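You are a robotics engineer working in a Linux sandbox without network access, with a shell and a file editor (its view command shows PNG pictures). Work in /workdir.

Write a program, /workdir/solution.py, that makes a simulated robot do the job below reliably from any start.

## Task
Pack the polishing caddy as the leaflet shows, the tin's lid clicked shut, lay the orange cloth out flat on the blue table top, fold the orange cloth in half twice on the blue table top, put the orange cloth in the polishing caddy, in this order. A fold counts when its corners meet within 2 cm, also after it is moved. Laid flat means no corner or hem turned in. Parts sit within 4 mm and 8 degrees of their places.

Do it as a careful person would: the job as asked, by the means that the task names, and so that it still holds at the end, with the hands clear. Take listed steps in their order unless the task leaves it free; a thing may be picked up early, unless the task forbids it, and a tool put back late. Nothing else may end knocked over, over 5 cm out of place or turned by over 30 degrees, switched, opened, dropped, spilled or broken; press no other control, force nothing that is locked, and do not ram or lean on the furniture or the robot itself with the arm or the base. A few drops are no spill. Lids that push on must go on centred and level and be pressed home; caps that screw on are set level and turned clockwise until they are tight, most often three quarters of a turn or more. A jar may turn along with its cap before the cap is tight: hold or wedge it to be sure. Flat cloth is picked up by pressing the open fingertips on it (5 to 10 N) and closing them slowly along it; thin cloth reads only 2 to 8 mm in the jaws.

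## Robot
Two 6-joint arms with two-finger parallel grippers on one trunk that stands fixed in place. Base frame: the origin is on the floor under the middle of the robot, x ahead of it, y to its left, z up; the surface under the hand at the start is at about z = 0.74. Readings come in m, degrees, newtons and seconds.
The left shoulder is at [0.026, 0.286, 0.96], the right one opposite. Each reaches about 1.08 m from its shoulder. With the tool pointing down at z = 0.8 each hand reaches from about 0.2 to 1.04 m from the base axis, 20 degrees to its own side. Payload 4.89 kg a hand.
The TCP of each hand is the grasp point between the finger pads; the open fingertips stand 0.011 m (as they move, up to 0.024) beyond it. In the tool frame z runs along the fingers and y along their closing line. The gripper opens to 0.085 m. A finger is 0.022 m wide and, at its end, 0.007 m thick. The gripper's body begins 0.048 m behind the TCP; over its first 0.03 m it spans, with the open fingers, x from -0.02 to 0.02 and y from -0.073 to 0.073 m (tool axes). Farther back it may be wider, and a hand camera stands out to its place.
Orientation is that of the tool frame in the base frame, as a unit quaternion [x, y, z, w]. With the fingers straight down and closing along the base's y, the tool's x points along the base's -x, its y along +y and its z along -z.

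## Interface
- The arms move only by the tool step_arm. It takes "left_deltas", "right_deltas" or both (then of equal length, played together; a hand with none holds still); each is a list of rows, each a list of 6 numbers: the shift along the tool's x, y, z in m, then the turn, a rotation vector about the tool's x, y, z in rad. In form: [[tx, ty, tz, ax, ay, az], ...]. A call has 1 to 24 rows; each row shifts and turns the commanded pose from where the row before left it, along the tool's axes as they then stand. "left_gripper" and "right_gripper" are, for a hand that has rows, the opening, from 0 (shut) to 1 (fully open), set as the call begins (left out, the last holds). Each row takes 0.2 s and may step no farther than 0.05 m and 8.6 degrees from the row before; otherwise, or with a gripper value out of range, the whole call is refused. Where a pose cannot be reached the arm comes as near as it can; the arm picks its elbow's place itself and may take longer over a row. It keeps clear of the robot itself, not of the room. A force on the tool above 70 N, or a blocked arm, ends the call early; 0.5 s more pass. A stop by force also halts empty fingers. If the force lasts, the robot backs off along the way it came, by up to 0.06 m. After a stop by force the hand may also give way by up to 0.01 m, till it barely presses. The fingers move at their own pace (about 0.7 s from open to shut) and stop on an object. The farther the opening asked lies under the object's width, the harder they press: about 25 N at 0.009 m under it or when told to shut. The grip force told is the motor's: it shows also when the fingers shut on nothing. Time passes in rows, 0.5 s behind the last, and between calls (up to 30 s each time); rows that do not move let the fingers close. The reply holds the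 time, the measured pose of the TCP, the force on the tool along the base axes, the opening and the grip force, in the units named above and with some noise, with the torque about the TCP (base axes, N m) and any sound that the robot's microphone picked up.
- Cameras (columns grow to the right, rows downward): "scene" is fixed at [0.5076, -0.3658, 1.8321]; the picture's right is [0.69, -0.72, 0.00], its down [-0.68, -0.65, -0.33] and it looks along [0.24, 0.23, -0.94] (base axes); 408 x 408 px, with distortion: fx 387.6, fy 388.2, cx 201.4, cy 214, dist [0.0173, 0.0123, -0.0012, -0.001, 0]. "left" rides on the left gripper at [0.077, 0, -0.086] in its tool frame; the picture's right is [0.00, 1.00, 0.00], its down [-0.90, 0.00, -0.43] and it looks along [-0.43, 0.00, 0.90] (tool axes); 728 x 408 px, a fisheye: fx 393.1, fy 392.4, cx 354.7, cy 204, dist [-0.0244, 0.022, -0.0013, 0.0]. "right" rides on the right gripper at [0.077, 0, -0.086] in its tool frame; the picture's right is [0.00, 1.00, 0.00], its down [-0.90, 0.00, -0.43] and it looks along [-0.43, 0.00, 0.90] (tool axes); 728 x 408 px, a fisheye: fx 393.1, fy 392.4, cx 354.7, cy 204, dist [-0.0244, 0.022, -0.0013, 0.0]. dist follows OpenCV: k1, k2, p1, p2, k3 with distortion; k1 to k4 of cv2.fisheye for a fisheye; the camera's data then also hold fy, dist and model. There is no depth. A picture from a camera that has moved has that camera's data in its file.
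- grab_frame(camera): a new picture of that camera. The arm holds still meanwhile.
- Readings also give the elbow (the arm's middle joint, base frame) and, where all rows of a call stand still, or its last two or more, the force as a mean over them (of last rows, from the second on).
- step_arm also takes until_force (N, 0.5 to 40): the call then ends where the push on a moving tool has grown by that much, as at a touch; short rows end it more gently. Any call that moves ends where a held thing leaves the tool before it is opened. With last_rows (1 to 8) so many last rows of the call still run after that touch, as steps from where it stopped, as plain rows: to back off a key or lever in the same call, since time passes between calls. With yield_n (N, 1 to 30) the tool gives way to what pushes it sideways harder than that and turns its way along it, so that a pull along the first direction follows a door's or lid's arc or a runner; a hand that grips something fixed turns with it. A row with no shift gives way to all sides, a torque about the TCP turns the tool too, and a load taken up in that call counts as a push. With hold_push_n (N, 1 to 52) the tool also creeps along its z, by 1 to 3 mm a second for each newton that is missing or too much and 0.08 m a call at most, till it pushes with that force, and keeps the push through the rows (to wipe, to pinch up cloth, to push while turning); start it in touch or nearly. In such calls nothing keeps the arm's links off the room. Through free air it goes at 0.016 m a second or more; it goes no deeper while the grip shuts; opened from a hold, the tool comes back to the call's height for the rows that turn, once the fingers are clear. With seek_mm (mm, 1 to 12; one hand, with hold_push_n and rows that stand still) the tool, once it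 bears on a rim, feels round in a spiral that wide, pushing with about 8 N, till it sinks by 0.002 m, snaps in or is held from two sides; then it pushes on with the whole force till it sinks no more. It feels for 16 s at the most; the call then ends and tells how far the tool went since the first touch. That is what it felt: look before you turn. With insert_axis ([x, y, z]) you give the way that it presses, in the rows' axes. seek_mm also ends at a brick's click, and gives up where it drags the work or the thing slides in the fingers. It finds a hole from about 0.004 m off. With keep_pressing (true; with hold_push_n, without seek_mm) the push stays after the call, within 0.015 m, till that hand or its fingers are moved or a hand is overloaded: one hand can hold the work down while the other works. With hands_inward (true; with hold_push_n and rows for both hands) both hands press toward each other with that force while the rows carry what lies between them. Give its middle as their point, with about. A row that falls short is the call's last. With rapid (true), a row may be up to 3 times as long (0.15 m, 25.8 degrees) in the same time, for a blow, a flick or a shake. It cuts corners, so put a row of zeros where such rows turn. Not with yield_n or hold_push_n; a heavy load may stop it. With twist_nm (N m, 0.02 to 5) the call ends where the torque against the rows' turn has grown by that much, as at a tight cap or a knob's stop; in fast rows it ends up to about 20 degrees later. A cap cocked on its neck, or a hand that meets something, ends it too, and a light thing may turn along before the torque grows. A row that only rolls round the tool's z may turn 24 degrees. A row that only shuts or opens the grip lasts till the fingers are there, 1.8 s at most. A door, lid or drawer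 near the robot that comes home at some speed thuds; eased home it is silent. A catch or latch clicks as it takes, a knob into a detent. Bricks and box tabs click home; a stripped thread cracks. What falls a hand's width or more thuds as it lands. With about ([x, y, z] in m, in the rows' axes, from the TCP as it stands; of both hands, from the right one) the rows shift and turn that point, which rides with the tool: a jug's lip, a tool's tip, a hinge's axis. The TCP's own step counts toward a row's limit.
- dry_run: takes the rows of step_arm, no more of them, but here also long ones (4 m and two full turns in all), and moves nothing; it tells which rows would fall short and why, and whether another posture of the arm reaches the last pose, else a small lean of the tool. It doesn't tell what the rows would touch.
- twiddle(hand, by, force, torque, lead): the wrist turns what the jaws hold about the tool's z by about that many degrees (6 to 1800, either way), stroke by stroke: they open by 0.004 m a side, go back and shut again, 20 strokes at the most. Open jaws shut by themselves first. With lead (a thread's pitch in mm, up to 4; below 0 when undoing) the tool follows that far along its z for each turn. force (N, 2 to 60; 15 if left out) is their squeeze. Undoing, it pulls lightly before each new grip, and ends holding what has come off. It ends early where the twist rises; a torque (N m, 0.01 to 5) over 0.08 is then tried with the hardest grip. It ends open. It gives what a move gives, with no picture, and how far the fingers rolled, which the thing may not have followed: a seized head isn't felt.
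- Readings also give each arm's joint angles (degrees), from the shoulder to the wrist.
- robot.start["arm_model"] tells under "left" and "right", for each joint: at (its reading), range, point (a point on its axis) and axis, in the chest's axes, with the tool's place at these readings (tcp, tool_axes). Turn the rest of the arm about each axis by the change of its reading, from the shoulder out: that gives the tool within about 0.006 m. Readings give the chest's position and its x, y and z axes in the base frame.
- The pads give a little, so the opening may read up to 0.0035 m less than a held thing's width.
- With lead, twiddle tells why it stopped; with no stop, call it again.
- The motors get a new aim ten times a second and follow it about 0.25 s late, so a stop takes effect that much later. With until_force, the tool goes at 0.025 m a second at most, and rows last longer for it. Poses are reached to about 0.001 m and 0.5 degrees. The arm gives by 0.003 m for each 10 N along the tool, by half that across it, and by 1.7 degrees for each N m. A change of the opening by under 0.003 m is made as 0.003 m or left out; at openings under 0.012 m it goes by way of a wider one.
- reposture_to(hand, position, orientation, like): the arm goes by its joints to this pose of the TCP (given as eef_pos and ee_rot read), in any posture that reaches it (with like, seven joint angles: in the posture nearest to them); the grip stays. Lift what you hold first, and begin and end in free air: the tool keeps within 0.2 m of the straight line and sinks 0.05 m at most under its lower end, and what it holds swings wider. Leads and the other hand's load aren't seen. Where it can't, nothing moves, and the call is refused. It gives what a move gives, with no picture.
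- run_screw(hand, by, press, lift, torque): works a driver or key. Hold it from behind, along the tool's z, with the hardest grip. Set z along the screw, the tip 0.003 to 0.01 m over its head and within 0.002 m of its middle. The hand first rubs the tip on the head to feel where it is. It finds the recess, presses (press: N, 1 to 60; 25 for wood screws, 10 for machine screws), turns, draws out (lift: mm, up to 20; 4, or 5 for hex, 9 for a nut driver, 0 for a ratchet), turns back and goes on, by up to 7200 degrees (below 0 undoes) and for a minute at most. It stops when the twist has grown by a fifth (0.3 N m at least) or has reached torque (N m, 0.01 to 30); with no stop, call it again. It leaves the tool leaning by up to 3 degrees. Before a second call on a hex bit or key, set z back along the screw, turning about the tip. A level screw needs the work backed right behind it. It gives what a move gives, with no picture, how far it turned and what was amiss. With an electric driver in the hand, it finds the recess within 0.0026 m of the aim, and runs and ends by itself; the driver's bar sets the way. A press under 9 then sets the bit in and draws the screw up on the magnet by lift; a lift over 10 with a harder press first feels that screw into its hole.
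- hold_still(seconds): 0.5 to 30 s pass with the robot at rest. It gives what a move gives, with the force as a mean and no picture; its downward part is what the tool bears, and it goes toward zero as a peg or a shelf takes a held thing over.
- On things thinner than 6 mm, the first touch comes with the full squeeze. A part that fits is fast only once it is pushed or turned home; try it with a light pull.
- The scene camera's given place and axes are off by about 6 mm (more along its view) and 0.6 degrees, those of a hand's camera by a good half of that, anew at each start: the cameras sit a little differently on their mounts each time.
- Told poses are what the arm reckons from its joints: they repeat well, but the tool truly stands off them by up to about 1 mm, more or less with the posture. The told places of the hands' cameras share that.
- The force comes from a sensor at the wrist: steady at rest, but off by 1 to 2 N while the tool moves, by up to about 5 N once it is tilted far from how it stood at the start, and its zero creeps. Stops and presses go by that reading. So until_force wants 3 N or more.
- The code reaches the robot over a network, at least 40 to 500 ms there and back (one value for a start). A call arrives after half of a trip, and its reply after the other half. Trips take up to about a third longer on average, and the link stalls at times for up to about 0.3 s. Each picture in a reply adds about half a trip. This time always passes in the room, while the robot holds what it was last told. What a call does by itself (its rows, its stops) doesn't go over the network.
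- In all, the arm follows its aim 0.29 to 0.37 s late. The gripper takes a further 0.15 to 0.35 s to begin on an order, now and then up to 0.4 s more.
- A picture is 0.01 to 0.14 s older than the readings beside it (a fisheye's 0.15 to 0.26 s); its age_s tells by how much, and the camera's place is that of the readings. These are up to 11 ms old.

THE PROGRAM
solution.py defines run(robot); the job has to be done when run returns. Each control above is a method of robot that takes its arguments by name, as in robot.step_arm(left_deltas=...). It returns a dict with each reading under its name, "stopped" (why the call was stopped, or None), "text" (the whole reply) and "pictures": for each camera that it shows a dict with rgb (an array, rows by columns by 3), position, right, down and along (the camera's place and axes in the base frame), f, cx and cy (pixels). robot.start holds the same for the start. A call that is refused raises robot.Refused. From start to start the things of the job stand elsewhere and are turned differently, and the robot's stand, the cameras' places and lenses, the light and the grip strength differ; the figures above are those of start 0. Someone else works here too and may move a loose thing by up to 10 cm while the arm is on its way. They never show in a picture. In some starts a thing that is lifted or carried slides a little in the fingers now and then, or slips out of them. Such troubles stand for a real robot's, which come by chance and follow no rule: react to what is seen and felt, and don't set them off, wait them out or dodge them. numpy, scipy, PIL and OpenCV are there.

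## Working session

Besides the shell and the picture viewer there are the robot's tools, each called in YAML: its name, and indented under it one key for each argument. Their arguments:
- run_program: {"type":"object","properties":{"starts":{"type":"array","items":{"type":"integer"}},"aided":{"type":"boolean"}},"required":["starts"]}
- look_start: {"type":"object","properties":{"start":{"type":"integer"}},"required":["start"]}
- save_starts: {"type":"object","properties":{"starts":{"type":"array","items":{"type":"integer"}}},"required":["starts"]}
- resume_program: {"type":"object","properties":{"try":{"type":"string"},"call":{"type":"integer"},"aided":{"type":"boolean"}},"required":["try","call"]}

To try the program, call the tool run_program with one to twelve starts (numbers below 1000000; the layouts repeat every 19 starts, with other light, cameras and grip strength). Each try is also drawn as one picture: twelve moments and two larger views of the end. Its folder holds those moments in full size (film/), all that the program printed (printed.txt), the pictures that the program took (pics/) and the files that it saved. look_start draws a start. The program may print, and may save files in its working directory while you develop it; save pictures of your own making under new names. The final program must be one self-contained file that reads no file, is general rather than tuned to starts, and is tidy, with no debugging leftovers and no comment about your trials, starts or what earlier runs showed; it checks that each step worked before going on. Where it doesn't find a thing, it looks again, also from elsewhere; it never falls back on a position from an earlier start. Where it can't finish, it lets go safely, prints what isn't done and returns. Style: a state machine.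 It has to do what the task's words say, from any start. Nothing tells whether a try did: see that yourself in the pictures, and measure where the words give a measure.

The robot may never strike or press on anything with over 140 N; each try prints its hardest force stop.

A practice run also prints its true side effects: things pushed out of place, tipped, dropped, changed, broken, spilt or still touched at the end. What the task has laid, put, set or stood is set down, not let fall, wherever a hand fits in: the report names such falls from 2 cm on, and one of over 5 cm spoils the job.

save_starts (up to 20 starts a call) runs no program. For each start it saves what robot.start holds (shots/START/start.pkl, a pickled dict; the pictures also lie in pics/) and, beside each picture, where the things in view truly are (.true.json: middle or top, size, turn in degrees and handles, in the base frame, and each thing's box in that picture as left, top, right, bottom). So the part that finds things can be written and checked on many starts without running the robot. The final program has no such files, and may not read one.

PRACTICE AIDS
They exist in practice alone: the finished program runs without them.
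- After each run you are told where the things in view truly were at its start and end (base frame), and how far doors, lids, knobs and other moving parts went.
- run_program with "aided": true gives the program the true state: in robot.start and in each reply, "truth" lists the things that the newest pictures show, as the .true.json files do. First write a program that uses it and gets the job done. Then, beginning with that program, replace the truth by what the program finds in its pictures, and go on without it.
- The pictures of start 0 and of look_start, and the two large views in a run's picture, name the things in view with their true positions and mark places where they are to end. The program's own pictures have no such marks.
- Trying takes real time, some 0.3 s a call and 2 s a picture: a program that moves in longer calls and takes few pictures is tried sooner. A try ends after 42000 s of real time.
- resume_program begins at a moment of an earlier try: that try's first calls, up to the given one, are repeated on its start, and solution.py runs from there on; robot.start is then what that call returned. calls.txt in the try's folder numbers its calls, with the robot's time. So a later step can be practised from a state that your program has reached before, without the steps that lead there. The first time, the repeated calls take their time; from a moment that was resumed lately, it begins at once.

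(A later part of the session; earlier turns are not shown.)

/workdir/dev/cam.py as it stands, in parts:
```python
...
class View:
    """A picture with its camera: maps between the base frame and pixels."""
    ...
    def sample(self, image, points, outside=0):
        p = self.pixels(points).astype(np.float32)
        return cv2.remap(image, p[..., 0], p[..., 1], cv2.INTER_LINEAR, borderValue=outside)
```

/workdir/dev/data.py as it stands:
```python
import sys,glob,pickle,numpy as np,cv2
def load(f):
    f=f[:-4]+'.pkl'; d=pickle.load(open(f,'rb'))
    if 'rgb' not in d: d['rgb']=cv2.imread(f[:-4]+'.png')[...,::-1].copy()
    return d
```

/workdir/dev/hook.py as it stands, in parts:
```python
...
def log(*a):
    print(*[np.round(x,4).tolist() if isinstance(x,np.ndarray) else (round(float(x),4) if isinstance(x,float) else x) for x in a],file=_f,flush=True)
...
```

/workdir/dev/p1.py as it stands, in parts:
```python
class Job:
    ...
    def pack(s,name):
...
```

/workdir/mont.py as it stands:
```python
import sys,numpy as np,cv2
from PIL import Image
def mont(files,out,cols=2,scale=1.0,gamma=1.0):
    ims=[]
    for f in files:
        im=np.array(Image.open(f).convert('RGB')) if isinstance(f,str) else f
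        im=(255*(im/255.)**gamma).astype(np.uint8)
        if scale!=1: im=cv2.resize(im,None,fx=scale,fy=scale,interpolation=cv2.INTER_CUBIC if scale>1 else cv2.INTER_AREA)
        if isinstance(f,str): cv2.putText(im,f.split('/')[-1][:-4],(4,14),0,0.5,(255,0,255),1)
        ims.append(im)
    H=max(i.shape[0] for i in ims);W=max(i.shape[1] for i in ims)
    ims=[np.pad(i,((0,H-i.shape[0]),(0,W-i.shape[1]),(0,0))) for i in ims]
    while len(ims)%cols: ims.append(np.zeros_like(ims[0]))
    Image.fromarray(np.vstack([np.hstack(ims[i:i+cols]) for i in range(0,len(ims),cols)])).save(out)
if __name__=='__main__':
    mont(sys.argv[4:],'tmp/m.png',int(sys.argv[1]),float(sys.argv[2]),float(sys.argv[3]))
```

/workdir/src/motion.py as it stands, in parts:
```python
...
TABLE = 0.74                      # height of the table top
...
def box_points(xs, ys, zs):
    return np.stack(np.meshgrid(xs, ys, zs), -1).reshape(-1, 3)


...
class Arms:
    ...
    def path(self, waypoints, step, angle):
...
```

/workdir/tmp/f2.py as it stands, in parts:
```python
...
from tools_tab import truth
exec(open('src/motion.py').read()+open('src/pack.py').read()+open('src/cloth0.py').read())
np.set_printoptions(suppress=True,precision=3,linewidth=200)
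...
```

```bash
cd /workdir; cat > an5.py <<'E'
import sys,glob,re,ast,numpy as np
for f in sorted(glob.glob(f'runs/{sys.argv[1]}_start*/log.txt'),key=lambda f:int(open(f).read().split()[0])):
    s=re.search(r'start(\d+)',f)[1]; L=open(f).read().split('\n'); V=ast.literal_eval(L[0][L[0].index('{'):])
    print('#',s,{k:V[k] for k in sys.argv[2].split(',')})
    D={}
    for l in L:
        m=re.match(r'(\w+) own (\[\[.*?\]\]) open (\S+) top (\S+) out (\[\[.*?\]\]) gap (\d+)',l)
        if m: D.setdefault(m[1],(np.array(ast.literal_eval(m[2]))*1000-[0,0,740],int(m[6]),round(float(m[4])*1000-740)))
    fm=lambda v:','.join('%d'%round(x) for x in v)
    out=[]
    if 'fold1' in D: C=D['fold1'][0]; out.append(f'f1 B-A {fm((C[1]-C[0])[:2])} C-D {fm((C[2]-C[3])[:2])} droop {fm(D["slid"][0][:2,2])} shutA {fm(D["shut2"][0][0]-D["slid"][0][0])} shutD {fm((D["shut2"][0][3]-D["slid"][0][3])[:2])}')
    for t in('over2','fold2','twisted','end'):
        if t in D: C=D[t][0]; out.append(f'{t} [{D[t][1]} h{D[t][2]}] '+' '.join(fm((c-C[3])[:2]) for c in C[:3]))
    print('  ',out[0] if out else ''); print('  ',' | '.join(out[1:]))
    for l in L:
        if re.search('stopped in|leant|Trouble|Error|out of reach',l): print('    !',l[:40],'...',l[-130:])
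E
python3 an5.py 021 dr,dl,lay,zc,mid,out,omega,zc3,drag
```

```text
# 7 {'dr': -0.005, 'dl': -0.005, 'lay': (45, 38), 'zc': 0.002, 'mid': 0, 'out': 0.042, 'omega': -160, 'zc3': 0.0, 'drag': 0.035}
   f1 B-A -1,0 C-D 2,-9 droop -6,-3 shutA -3,6,19 shutD 0,0
   over2 [24 h33] 0,2 -4,0 1,-9 | fold2 [15 h32] 14,0 14,-3 2,-9 | twisted [31 h31] -7,-17 -8,-27 -9,3 | end [27 h39] 5,14 -2,27 10,4
    ! #40 t95.6 pull.press 4 {'until_force': 3 ... the force on the tool changed by as much as was asked; the commanded pose now lies on the row's line, as far along as the tool got
    ! #68 t140.1 swing.press 4 {'until_force': ... the force on the tool changed by as much as was asked; the commanded pose now lies on the row's line, as far along as the tool got
# 8 {'dr': -0.005, 'dl': -0.008, 'lay': (55, 33), 'zc': 0.002, 'mid': 0, 'out': 0.042, 'omega': -145, 'zc3': 0.0, 'drag': 0.035}
   f1 B-A -1,3 C-D 1,-11 droop -9,-7 shutA -4,6,23 shutD -5,4
   over2 [26 h36] -3,1 -5,0 1,-11 | fold2 [9 h36] 5,-3 3,-1 0,-9 | twisted [15 h36] -7,-10 -5,-11 -12,0 | end [12 h37] -6,2 -8,-1 1,8
    ! #41 t103.5 pull.press 4 {'until_force':  ... the force on the tool changed by as much as was asked; the commanded pose now lies on the row's line, as far along as the tool got
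    ! #69 t148.8 swing.press 4 {'until_force': ... the force on the tool changed by as much as was asked; the commanded pose now lies on the row's line, as far along as the tool got
# 0 {'dr': -0.005, 'dl': -0.005, 'lay': (57, 38), 'zc': 0.008, 'mid': 0, 'out': 0.042, 'omega': -160, 'zc3': 0.006, 'drag': 0.035}
   f1 B-A 1,2 C-D 0,-7 droop 5,7 shutA 1,10,13 shutD 0,0
   over2 [21 h40] -3,6 -6,4 -1,-7 | fold2 [7 h38] 2,0 3,-1 -1,-7 | twisted [10 h38] 0,-4 -2,-5 -6,3 | end [29 h38] 1,-20 2,-19 7,-29
    ! #41 t102.0 pull.press 4 {'until_force':  ... the force on the tool changed by as much as was asked; the commanded pose now lies on the row's line, as far along as the tool got
    ! #69 t149.3 swing.press 4 {'until_force': ... the force on the tool changed by as much as was asked; the commanded pose now lies on the row's line, as far along as the tool got
# 16 {'dr': -0.003, 'dl': -0.008, 'lay': (45, 38), 'zc': 0.008, 'mid': 0, 'out': 0.02, 'omega': -145, 'zc3': 0.006, 'drag': 0.035}
   f1 B-A 0,-1 C-D 3,-9 droop -6,-2 shutA -1,7,23 shutD 0,0
   over2 [24 h39] 1,1 -5,-2 2,-10 | fold2 [11 h38] 10,-5 8,-4 2,-10 | twisted [14 h38] -6,-13 -4,-11 -10,-1 | end [13 h34] 0,13 -2,8 -2,10
    ! #42 t110.8 pull.press 4 {'until_force':  ... the force on the tool changed by as much as was asked; the commanded pose now lies on the row's line, as far along as the tool got
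    ! #70 t164.9 swing.press 4 {'until_force': ... the force on the tool changed by as much as was asked; the commanded pose now lies on the row's line, as far along as the tool got
# 14 {'dr': -0.003, 'dl': -0.005, 'lay': (55, 33), 'zc': 0.002, 'mid': 0, 'out': 0.02, 'omega': -160, 'zc3': 0.0, 'drag': 0.035}
   f1 B-A -1,0 C-D 4,-8 droop -6,-3 shutA -2,5,18 shutD 0,0
   over2 [25 h40] -2,3 -7,-1 2,-8 | fold2 [9 h40] 6,-5 3,-6 2,-8 | twisted [11 h39] -7,-9 -8,-6 -8,1 | end [9 h40] 6,7 2,7 1,6
    ! #42 t121.4 pull.press 4 {'until_force':  ... the force on the tool changed by as much as was asked; the commanded pose now lies on the row's line, as far along as the tool got
    ! #70 t178.9 swing.press 4 {'until_force': ... the force on the tool changed by as much as was asked; the commanded pose now lies on the row's line, as far along as the tool got
# 2 {'dr': -0.003, 'dl': -0.008, 'lay': (57, 45), 'zc': 0.002, 'mid': 0, 'out': 0.02, 'omega': -145, 'zc3': 0.0, 'drag': 0.035}
   f1 B-A -3,0 C-D 1,-10 droop -7,-5 shutA -4,5,19 shutD -1,1
   over2 [26 h38] -4,1 -5,-1 1,-10 | fold2 [11 h38] 9,-4 7,-8 1,-10 | twisted [13 h33] -7,-4 -12,6 -9,0
    ! #40 t101.8 pull.press 4 {'until_force':  ... the force on the tool changed by as much as was asked; the commanded pose now lies on the row's line, as far along as the tool got
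    ! #69 t155.0 swing.press 4 {'until_force': ... the force on the tool changed by as much as was asked; the commanded pose now lies on the row's line, as far along as the tool got
    ! #78 t171.3 clamp._go 7 {'right_gripper': ... ._go 7 {'right_gripper': 0.8} r [0.2898, 0.2515, 0.7475] F[3.9, 1.2, 1.8] w0.0685 the right forearm leant on something, up to 25 N
    ! #79 t172.4 clamp._go 4 {} r [0.2907, 0.2 ... earm leant on something, up to 29 N stopped in row 3 (right hand): the arm was blocked; the commanded pose is now the measured one
    !     if 'left the tool' not in self.last[ ...     if 'left the tool' not in self.last['stopped']: raise Trouble('stop')
    ! <run_path>.Trouble: stop ... <run_path>.Trouble: stop
# 3 {'dr': -0.005, 'dl': -0.005, 'lay': (45, 38), 'zc': 0.008, 'mid': 12, 'out': 0.042, 'omega': -160, 'zc3': 0.006, 'drag': 0.05}
   f1 B-A -2,2 C-D 1,-10 droop -6,-4 shutA -1,9,25 shutD 0,0
   over2 [27 h39] -4,0 -8,-4 1,-10 | fold2 [12 h37] 5,-10 5,-10 3,-9 | twisted [11 h36] -11,1 -10,0 -9,2 | end [15 h39] 9,12 5,9 8,9
    ! #43 t110.0 pull.press 4 {'until_force':  ... the force on the tool changed by as much as was asked; the commanded pose now lies on the row's line, as far along as the tool got
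    ! #71 t158.7 swing.press 4 {'until_force': ... the force on the tool changed by as much as was asked; the commanded pose now lies on the row's line, as far along as the tool got
# 12 {'dr': -0.005, 'dl': -0.008, 'lay': (55, 33), 'zc': 0.008, 'mid': 12, 'out': 0.042, 'omega': -145, 'zc3': 0.006, 'drag': 0.05}
   f1 B-A -2,1 C-D 0,-6 droop -8,-5 shutA -1,11,26 shutD 0,0
   over2 [26 h38] -7,9 -10,5 0,-6 | fold2 [7 h36] 1,1 -1,0 0,-6 | twisted [9 h35] 1,-4 1,-3 -5,1 | end [9 h39] -1,-6 0,-4 1,3
    ! #40 t98.3 pull.press 4 {'until_force': 3 ... the force on the tool changed by as much as was asked; the commanded pose now lies on the row's line, as far along as the tool got
    ! #68 t142.1 swing.press 4 {'until_force': ... the force on the tool changed by as much as was asked; the commanded pose now lies on the row's line, as far along as the tool got
# 4 {'dr': -0.005, 'dl': -0.005, 'lay': (57, 45), 'zc': 0.002, 'mid': 12, 'out': 0.042, 'omega': -160, 'zc3': 0.0, 'drag': 0.05}
   f1 B-A -1,3 C-D 2,-9 droop -9,-6 shutA -3,5,23 shutD -8,7
   over2 [27 h35] 1,1 -4,1 2,-8 | fold2 [9 h34] 8,-3 6,-2 2,-8 | twisted [15 h34] -8,-10 -6,-9 -10,1 | end [9 h36] 0,2 1,1 9,3
    ! #42 t119.7 pull.press 4 {'until_force':  ... the force on the tool changed by as much as was asked; the commanded pose now lies on the row's line, as far along as the tool got
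    ! #71 t176.4 swing.press 4 {'until_force': ... the force on the tool changed by as much as was asked; the commanded pose now lies on the row's line, as far along as the tool got
# 5 {'dr': -0.003, 'dl': -0.008, 'lay': (45, 38), 'zc': 0.002, 'mid': 12, 'out': 0.02, 'omega': -145, 'zc3': 0.0, 'drag': 0.05}
   f1 B-A -2,0 C-D 2,-9 droop -6,-4 shutA -2,6,19 shutD -11,2
   over2 [28 h34] -4,3 -8,-1 2,-9 | fold2 [10 h25] 9,-2 6,-3 2,-9 | twisted [15 h25] -2,-15 -2,-14 -9,-1 | end [26 h32] 11,8 9,6 25,10
    ! #1 t4.1 run.clear 24 {'left_gripper': 0. ...  the force on the tool passed its limit at 84 N (the readings are from after the stop); the commanded pose is now the measured one
    ! #42 t113.5 pull.press 4 {'until_force':  ... the force on the tool changed by as much as was asked; the commanded pose now lies on the row's line, as far along as the tool got
    ! #70 t167.5 swing.press 4 {'until_force': ... the force on the tool changed by as much as was asked; the commanded pose now lies on the row's line, as far along as the tool got
# 17 {'dr': -0.003, 'dl': -0.005, 'lay': (55, 33), 'zc': 0.008, 'mid': 12, 'out': 0.02, 'omega': -160, 'zc3': 0.006, 'drag': 0.05}
   f1 B-A 0,-3 C-D 3,-7 droop -11,-6 shutA -3,10,29 shutD 0,0
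   over2 [29 h42] -3,11 -8,4 3,-6 | fold2 [12 h41] 10,4 5,1 3,-6 | twisted [15 h41] -1,-14 -2,-9 -8,0 | end [16 h35] -8,-4 -5,-2 4,7
    ! #41 t113.3 pull.press 4 {'until_force':  ... the force on the tool changed by as much as was asked; the commanded pose now lies on the row's line, as far along as the tool got
    ! #69 t169.1 swing.press 4 {'until_force': ... the force on the tool changed by as much as was asked; the commanded pose now lies on the row's line, as far along as the tool got
# 9 {'dr': -0.003, 'dl': -0.008, 'lay': (57, 45), 'zc': 0.008, 'mid': 12, 'out': 0.02, 'omega': -145, 'zc3': 0.006, 'drag': 0.05}
   f1 B-A 5,-3 C-D 6,-4 droop -8,0 shutA -1,6,23 shutD 0,0
   over2 [23 h55] 3,10 -7,3 6,-5 | fold2 [15 h47] 4,6 0,-9 5,-5 | twisted [15 h44] -1,-9 -10,4 -9,-1 | end [32 h40] 22,3 28,16 20,21
    ! #3 t10.5 run.clear 24 {'left_gripper': 0 ...  the force on the tool passed its limit at 70 N (the readings are from after the stop); the commanded pose is now the measured one
    ! #40 t92.4 pull.press 4 {'until_force': 3 ... the force on the tool changed by as much as was asked; the commanded pose now lies on the row's line, as far along as the tool got
    ! #68 t138.4 swing.press 4 {'until_force': ... the force on the tool changed by as much as was asked; the commanded pose now lies on the row's line, as far along as the tool got
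```

```bash
cd /workdir; sed -i "s/'stopped in|leant/'blocked|limit|left the|leant/" an5.py; cat > tmp/a6.py <<'E'
import sys,glob,re,ast,numpy as np
for s in sys.argv[2].split(','):
    L=open(f'runs/{sys.argv[1]}_start{s}/log.txt').read().split('\n'); on=False; out=[]
    for l in L:
        m=re.match(r'(\w+) own (\[\[.*?\]\]) open (\S+) top (\S+) out (\[\[.*?\]\]) gap (\d+)',l)
        if m and m[1]=='fold2': on=True
        if m and on and m[1] not in('pre',):
            C=np.array(ast.literal_eval(m[2]))*1000-[0,0,740]; fm=lambda v:','.join('%d'%round(x) for x in v)
            out.append(f'  {m[1]:8s} [{m[6]}] D {fm(C[3])} | '+' '.join(fm(c-C[3]) for c in C[:3]))
        if on and 'fold2.' not in l and "gripper': 0.0}" in l and 'clamp' in l: out.append('     '+l[l.index(' r ['):][:80])
        if on and l.startswith(('option','tray')): out.append('     '+l)
    print('#',s); print('\n'.join(dict.fromkeys(out)))
E
python3 tmp/a6.py 021 0,5,9,7,14,12
```

```text
# 0
  fold2    [7] D 802,130,1 | 2,0,4 3,-1,2 -1,-7,2
  pressed  [9] D 802,130,1 | 4,1,4 5,-1,3 0,-7,2
  twisted  [10] D 482,190,-5 | 0,-4,5 -2,-5,2 -6,3,1
     option 156.1639 -173.8812 90 55 40 0.0687 0.03
  low      [10] D 482,190,-5 | 0,-4,5 -2,-5,2 -6,3,1
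  raised   [10] D 487,195,26 | 1,-3,8 0,-5,7 -5,3,3
      r [0.4935, 0.1854, 0.7626] F[1.0, 0.1, -1.3] w0.0041
  shut3    [11] D 485,193,17 | 1,-6,7 0,-8,7 -5,1,1
  up3      [11] D 620,245,285 | 2,-6,7 1,-8,8 -5,0,2
  hang3    [12] D 692,-501,255 | -8,6,6 -7,8,7 1,0,1
  over3    [13] D 908,-389,37 | -7,5,9 -6,7,10 1,0,1
  open3    [12] D 909,-394,41 | 3,2,8 3,4,8 7,-4,0
  end      [29] D 908,-357,8 | 1,-20,0 2,-19,-2 7,-29,-2
     tray [[-0.049, 0.079, 0.016], [-0.05, -0.081, 0.001], [0.104, -0.07, 0.004], [0.087, 0.061, 0.001]]
# 5
  fold2    [10] D 643,205,1 | 9,-2,5 6,-3,4 2,-9,1
  pressed  [16] D 643,205,1 | 15,-1,7 14,-1,0 2,-9,2
  twisted  [15] D 336,227,-2 | -2,-15,3 -2,-14,0 -9,-1,0
     option 50.1603 -89.1926 -90 55 40 0.0838 0.0712
  low      [15] D 336,227,-2 | -2,-15,3 -2,-14,0 -9,-1,0
  raised   [17] D 336,228,9 | -2,-14,10 -1,-15,9 -8,0,3
      r [0.3409, 0.2149, 0.7569] F[1.1, 1.1, 3.9] w0.0041
  shut3    [20] D 336,229,7 | -3,-15,13 -2,-16,10 -8,-1,2
  up3      [19] D 456,309,272 | 1,-12,15 1,-13,13 -8,0,4
  hang3    [20] D 665,-536,252 | -13,-3,15 -14,-2,14 -1,7,4
  over3    [19] D 518,-326,32 | -11,-1,16 -11,0,15 0,7,3
  open3    [22] D 524,-327,36 | -12,4,18 -12,3,16 1,7,5
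  end      [26] D 489,-328,5 | 11,8,2 9,6,1 25,10,0
     tray [[0.095, 0.064, 0.001], [-0.045, 0.08, 0.006], [-0.058, -0.078, 0.004], [0.086, -0.082, 0.003]]
# 9
  fold2    [15] D 658,242,3 | 4,6,4 0,-9,4 5,-5,2
  pressed  [15] D 658,242,3 | 8,4,4 0,-9,7 5,-6,5
  twisted  [15] D 336,235,-4 | -1,-9,7 -10,4,6 -9,-1,2
     option 33.792 -72.4534 -90 55 40 0.0789 0.0699
  low      [15] D 336,235,-4 | -1,-9,7 -10,4,6 -9,-1,2
  raised   [15] D 337,237,16 | 2,-7,11 -8,4,6 -8,-2,3
      r [0.3391, 0.2271, 0.7629] F[0.8, 0.3, 0.6] w0.0039
  shut3    [17] D 336,239,14 | 1,-10,9 -9,2,1 -8,-3,2
  up3      [17] D 456,320,279 | 2,-8,10 -9,3,3 -8,-1,5
  hang3    [18] D 719,-501,252 | -7,-7,10 -1,9,3 -4,7,5
  over3    [18] D 517,-345,34 | -6,-4,11 0,10,1 -3,8,3
  open3    [18] D 521,-344,36 | -7,-3,14 2,11,5 -3,9,6
  end      [32] D 482,-350,13 | 22,3,-5 28,16,-4 20,21,-8
     tray [[0.083, -0.09, 0.001], [0.089, 0.063, 0.001], [-0.043, 0.091, 0.011], [-0.049, -0.071, 0.003]]
# 7
  fold2    [15] D 802,132,1 | 14,0,6 14,-3,4 2,-9,2
  pressed  [31] D 802,132,1 | 21,-1,2 31,3,0 2,-10,2
  twisted  [31] D 487,192,-2 | -7,-17,-3 -8,-27,-8 -9,3,0
     option 135.7246 -150.3451 90 55 40 0.0482 0.0621
  low      [27] D 488,193,-4 | -8,-17,-3 -9,-25,-5 -9,2,0
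  raised   [32] D 488,193,10 | -7,-17,14 -7,-25,19 -8,3,3
      r [0.4932, 0.1772, 0.7561] F[1.3, 3.3, 4.4] w0.0048
  shut3    [34] D 488,193,3 | -9,-18,17 -10,-26,20 -9,2,1
  up3      [33] D 626,238,270 | -4,-16,18 -4,-24,23 -8,2,2
  hang3    [34] D 767,-378,253 | -9,16,19 -9,23,24 7,3,4
  over3    [34] D 931,-201,31 | -3,14,21 -3,22,26 8,3,1
  open3    [33] D 933,-203,32 | 6,16,15 1,24,24 10,3,0
  end      [27] D 924,-193,5 | 5,14,0 -2,27,0 10,4,0
     tray [[0.088, 0.057, 0.001], [-0.046, 0.069, 0.007], [-0.039, -0.085, 0.011], [0.1, -0.073, 0.001]]
# 14
  fold2    [9] D 752,132,1 | 6,-5,5 3,-6,3 2,-8,2
  pressed  [11] D 752,132,1 | 10,-3,4 8,-5,4 3,-8,2
  twisted  [11] D 436,188,-2 | -7,-9,2 -8,-6,2 -8,1,1
     option 41.4717 -81.4717 -90 55 40 0.1401 0.0302
  low      [11] D 436,188,-2 | -7,-9,2 -8,-6,2 -8,1,1
  raised   [15] D 437,190,13 | -6,-9,11 -7,-6,8 -7,1,5
      r [0.4419, 0.1785, 0.7565] F[-1.6, 2.0, 5.0] w0.0058
  shut3    [19] D 437,190,7 | -7,-13,13 -7,-11,10 -8,-2,3
  up3      [19] D 573,238,272 | -2,-12,15 -4,-10,12 -6,-2,5
  hang3    [19] D 694,-677,252 | -12,-2,15 -10,2,12 -2,5,5
  over3    [18] D 582,-464,33 | -10,2,16 -9,5,12 -3,6,3
  open3    [16] D 588,-464,37 | -3,9,13 -4,9,12 2,9,2
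  end      [9] D 563,-465,5 | 6,7,3 2,7,2 1,6,0
     tray [[-0.1, -0.043, 0.003], [0.03, -0.09, 0.024], [0.068, 0.065, 0.002], [-0.086, 0.079, 0.003]]
# 12
  fold2    [7] D 701,147,1 | 1,1,4 -1,0,3 0,-6,2
  pressed  [9] D 701,147,1 | 4,3,4 2,1,3 0,-5,2
  twisted  [9] D 382,176,-7 | 1,-4,5 1,-3,3 -5,1,0
     option 25.6684 -65.6684 -90 55 40 0.1493 0.0801
  low      [9] D 382,176,-7 | 1,-4,5 1,-3,3 -5,1,0
  raised   [9] D 383,180,20 | 2,-3,7 2,-3,5 -5,1,2
      r [0.3913, 0.1689, 0.7628] F[-2.7, 0.4, 1.2] w0.004
  shut3    [11] D 383,178,15 | 2,-5,7 1,-4,5 -5,1,1
  up3      [9] D 501,260,283 | 3,-4,6 2,-4,5 -5,0,2
  hang3    [9] D 781,-382,256 | -2,-6,6 -1,-5,5 -1,3,2
  over3    [10] D 564,-248,36 | -2,-5,7 -2,-4,6 -1,3,1
  open3    [10] D 566,-247,38 | -1,-3,9 -1,-3,7 0,4,1
  end      [9] D 558,-246,5 | -1,-6,4 0,-4,3 1,3,1
     tray [[-0.086, -0.076, 0.002], [0.069, -0.073, 0.001], [0.07, 0.064, 0.013], [-0.088, 0.042, 0.003]]
```

```bash
cd /workdir; python3 mont.py 4 0.6 0.8 runs/021_start{0,5,9,7}/p*_fold2_l.png runs/021_start{0,5,9,7}/p*_twisted_l.png runs/021_start{0,5,9,7}/p*_shut3_r.png runs/021_start{0,5,9,7}/p*_end_r.png
```

```text
(no output)
```

View /workdir/tmp/m.png

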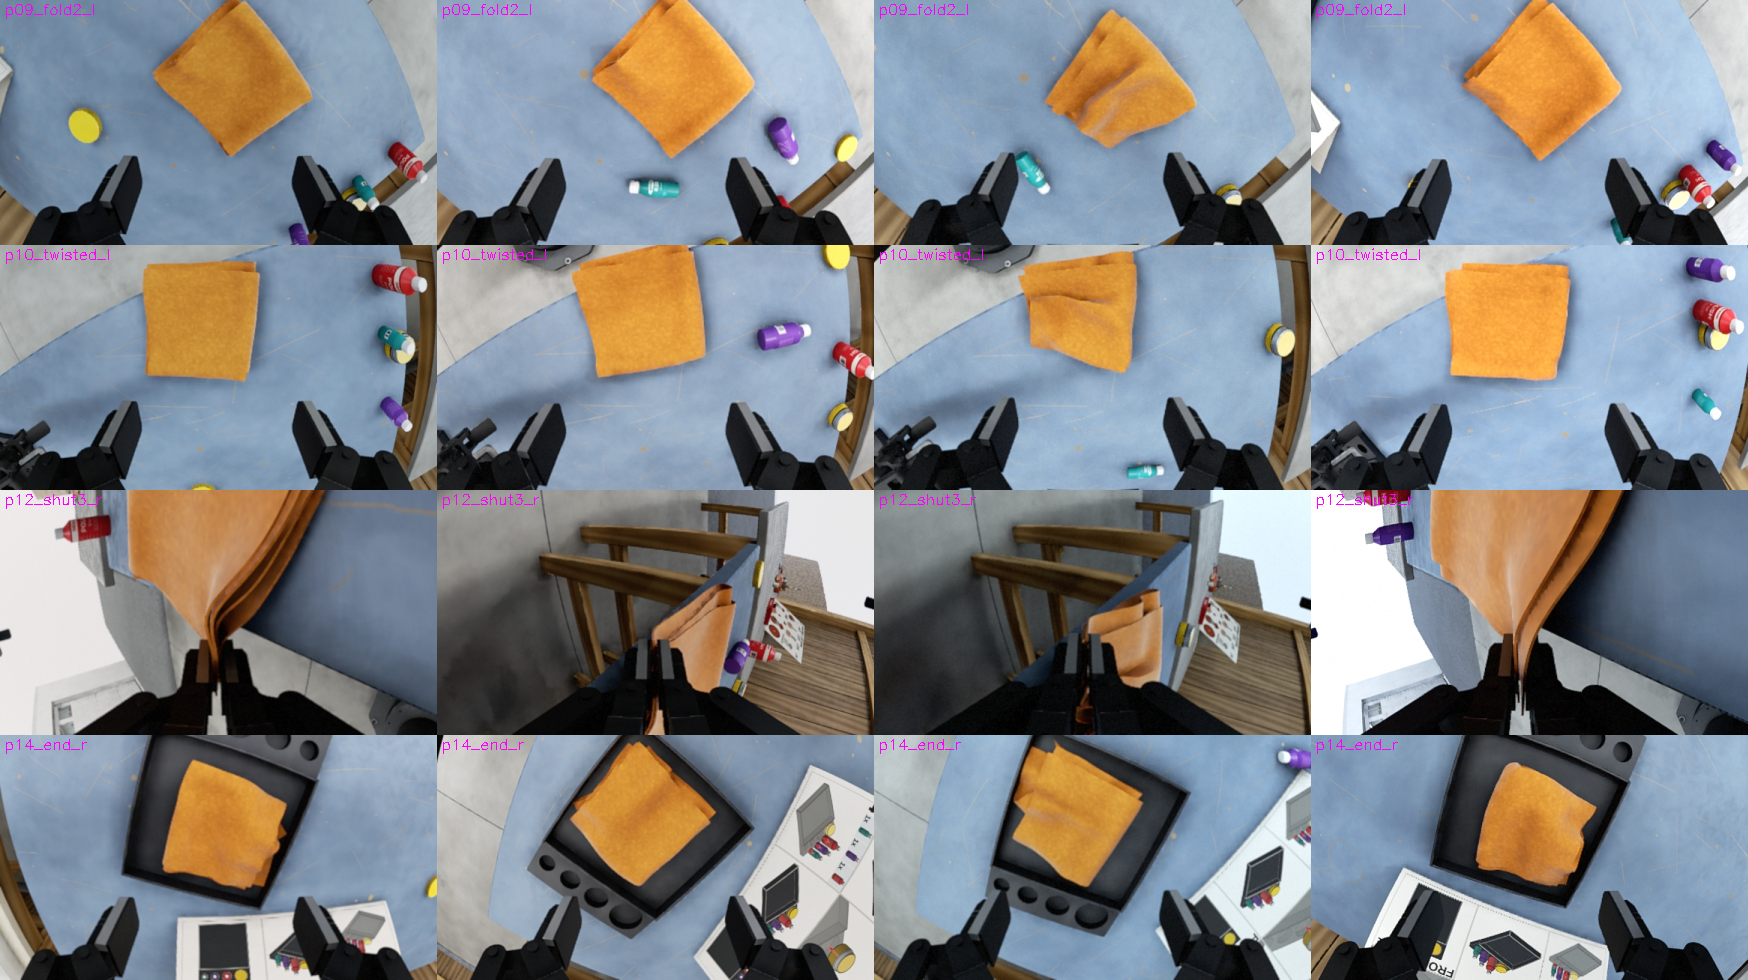

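```bash
cd /workdir
ls runs/017_start3/*.png | xargs -n1 basename | tr '\n' ' '; python3 mont.py 3 0.8 0.8 runs/017_start3/p0[0-6]*.png runs/017_start3/p07*.png runs/017_start3/p08*.png
```

```text
film.png p00_survey_l.png p01_survey_r.png p02_survey_l.png p03_survey_r.png p04_survey_l.png p05_survey_r.png p06_survey_s.png p07_pick_r.png p08_insert_r.png p09_insert_r.png p10_pick_l.png p11_set_down_l.png p12_set_down_l.png p13_pick_r.png p14_insert_r.png p15_insert_r.png p16_insert_r.png p17_pick_r.png p18_insert_r.png p19_insert_r.png p20_pick_r.png p21_insert_r.png p22_insert_r.png p23_pick_r.png p24_insert_r.png p25_insert_r.png p26_run_r.png p27_run_s.png 
```

View /workdir/tmp/m.png

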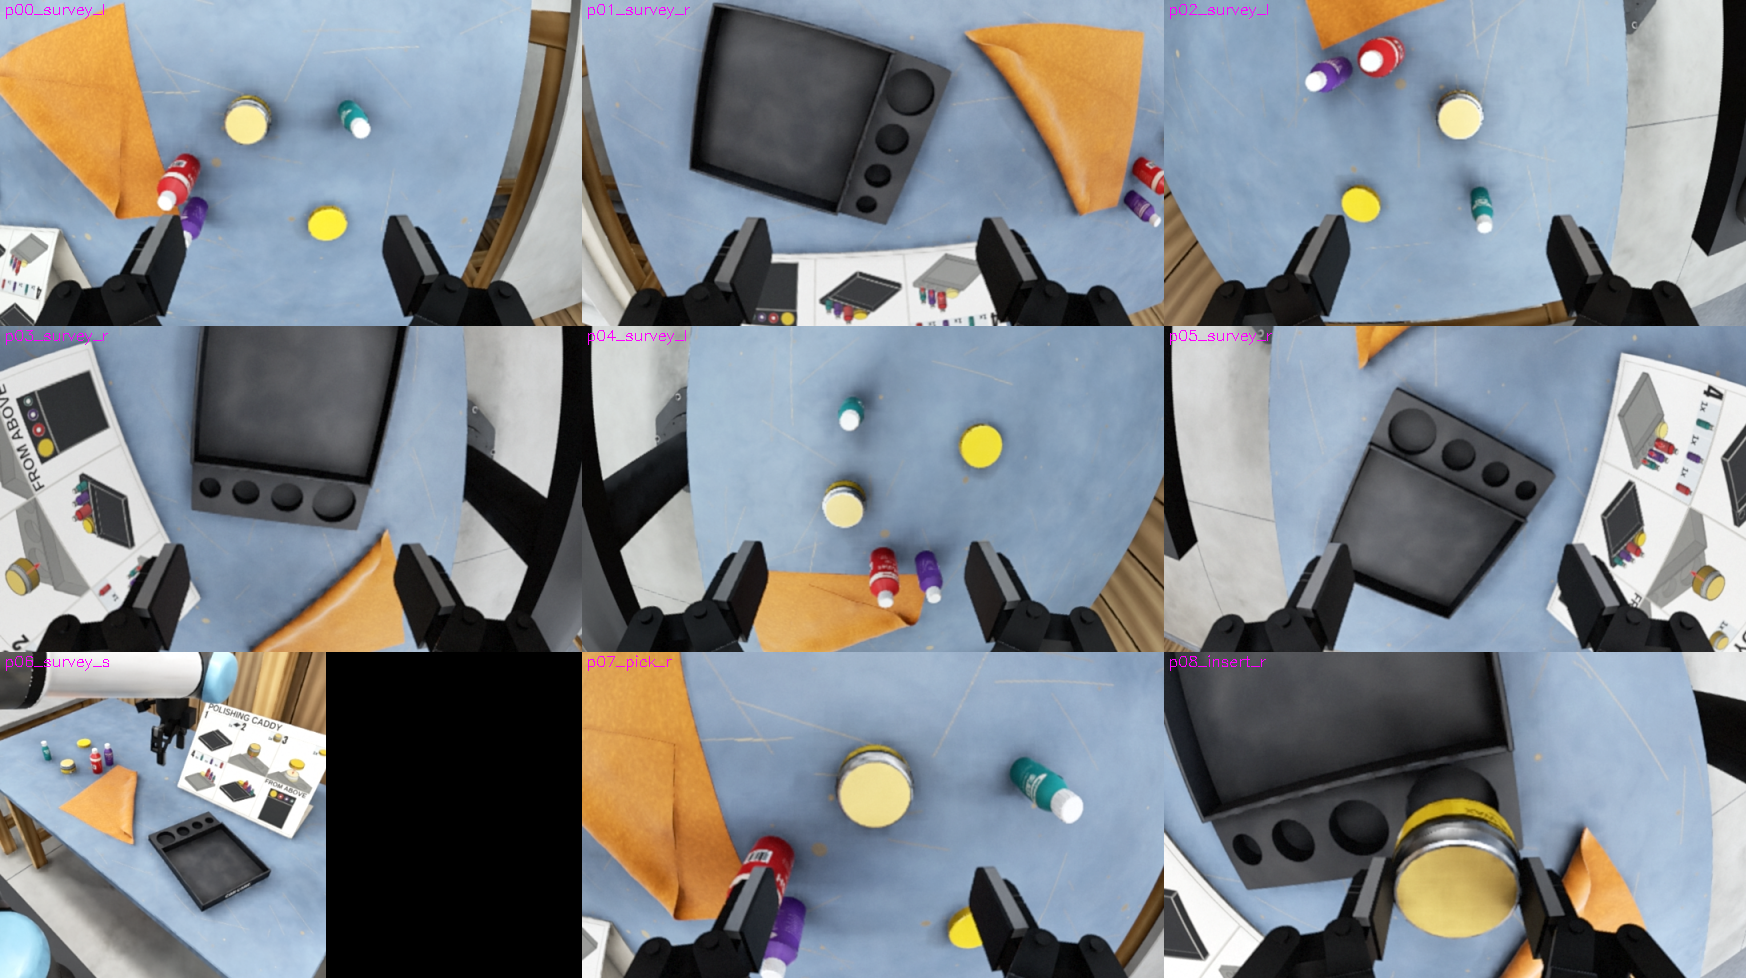

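```bash
cd /workdir; python3 mont.py 4 0.6 0.8 runs/017_start3/p{09,13,14,15,16,17,18,19,20,21,22,23,24,25,26}*.png runs/017_start0/p*_run_r.png
```

```text
(no output)
```

View /workdir/tmp/m.png

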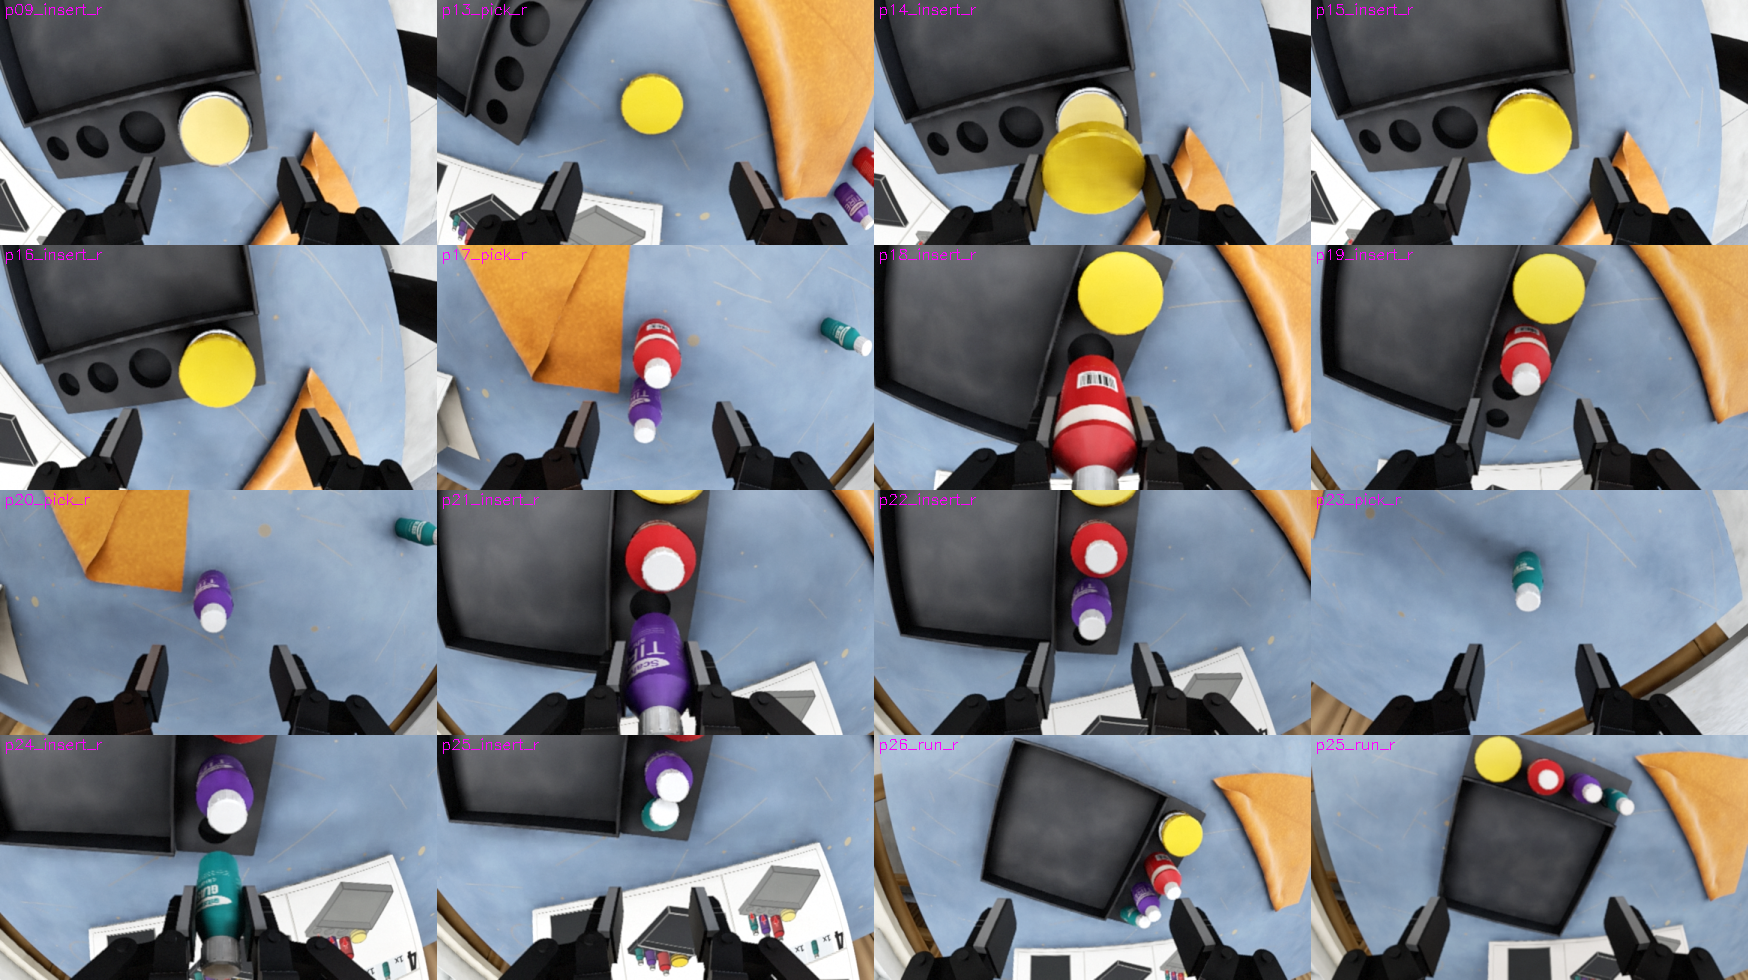

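```bash
cd /workdir; cat > tmp/c1.py <<'E'
import sys,glob,pickle; sys.path[:0]=['.','dev']
from data import load
exec(open('src/motion.py').read()+open('src/pack.py').read()); from cam import View
from mont import mont
ims=[]
for s in (3,0,12):
  for f in sorted(glob.glob(f'runs/017_start{s}/p0[0-5]*_r.png'))[:2]:
    v=View(load(f)); G=box_points(np.arange(0.35,0.95,0.001),np.arange(-0.6,0.0,0.001),[TABLE]).reshape(600,600,3)
    im=v.sample(v.rgb,G).astype(np.float32)+4
    for ch in (np.log(im[...,0]/im[...,2]),):
        bp=cv2.GaussianBlur(ch,(0,0),1.0)-cv2.GaussianBlur(ch,(0,0),5)
        ims.append(np.repeat(np.clip(128+bp*3000,0,255).astype(np.uint8)[...,None],3,2))
mont(ims,'tmp/m.png',3,0.9)
E
python3 tmp/c1.py
```

```text
(no output)
```

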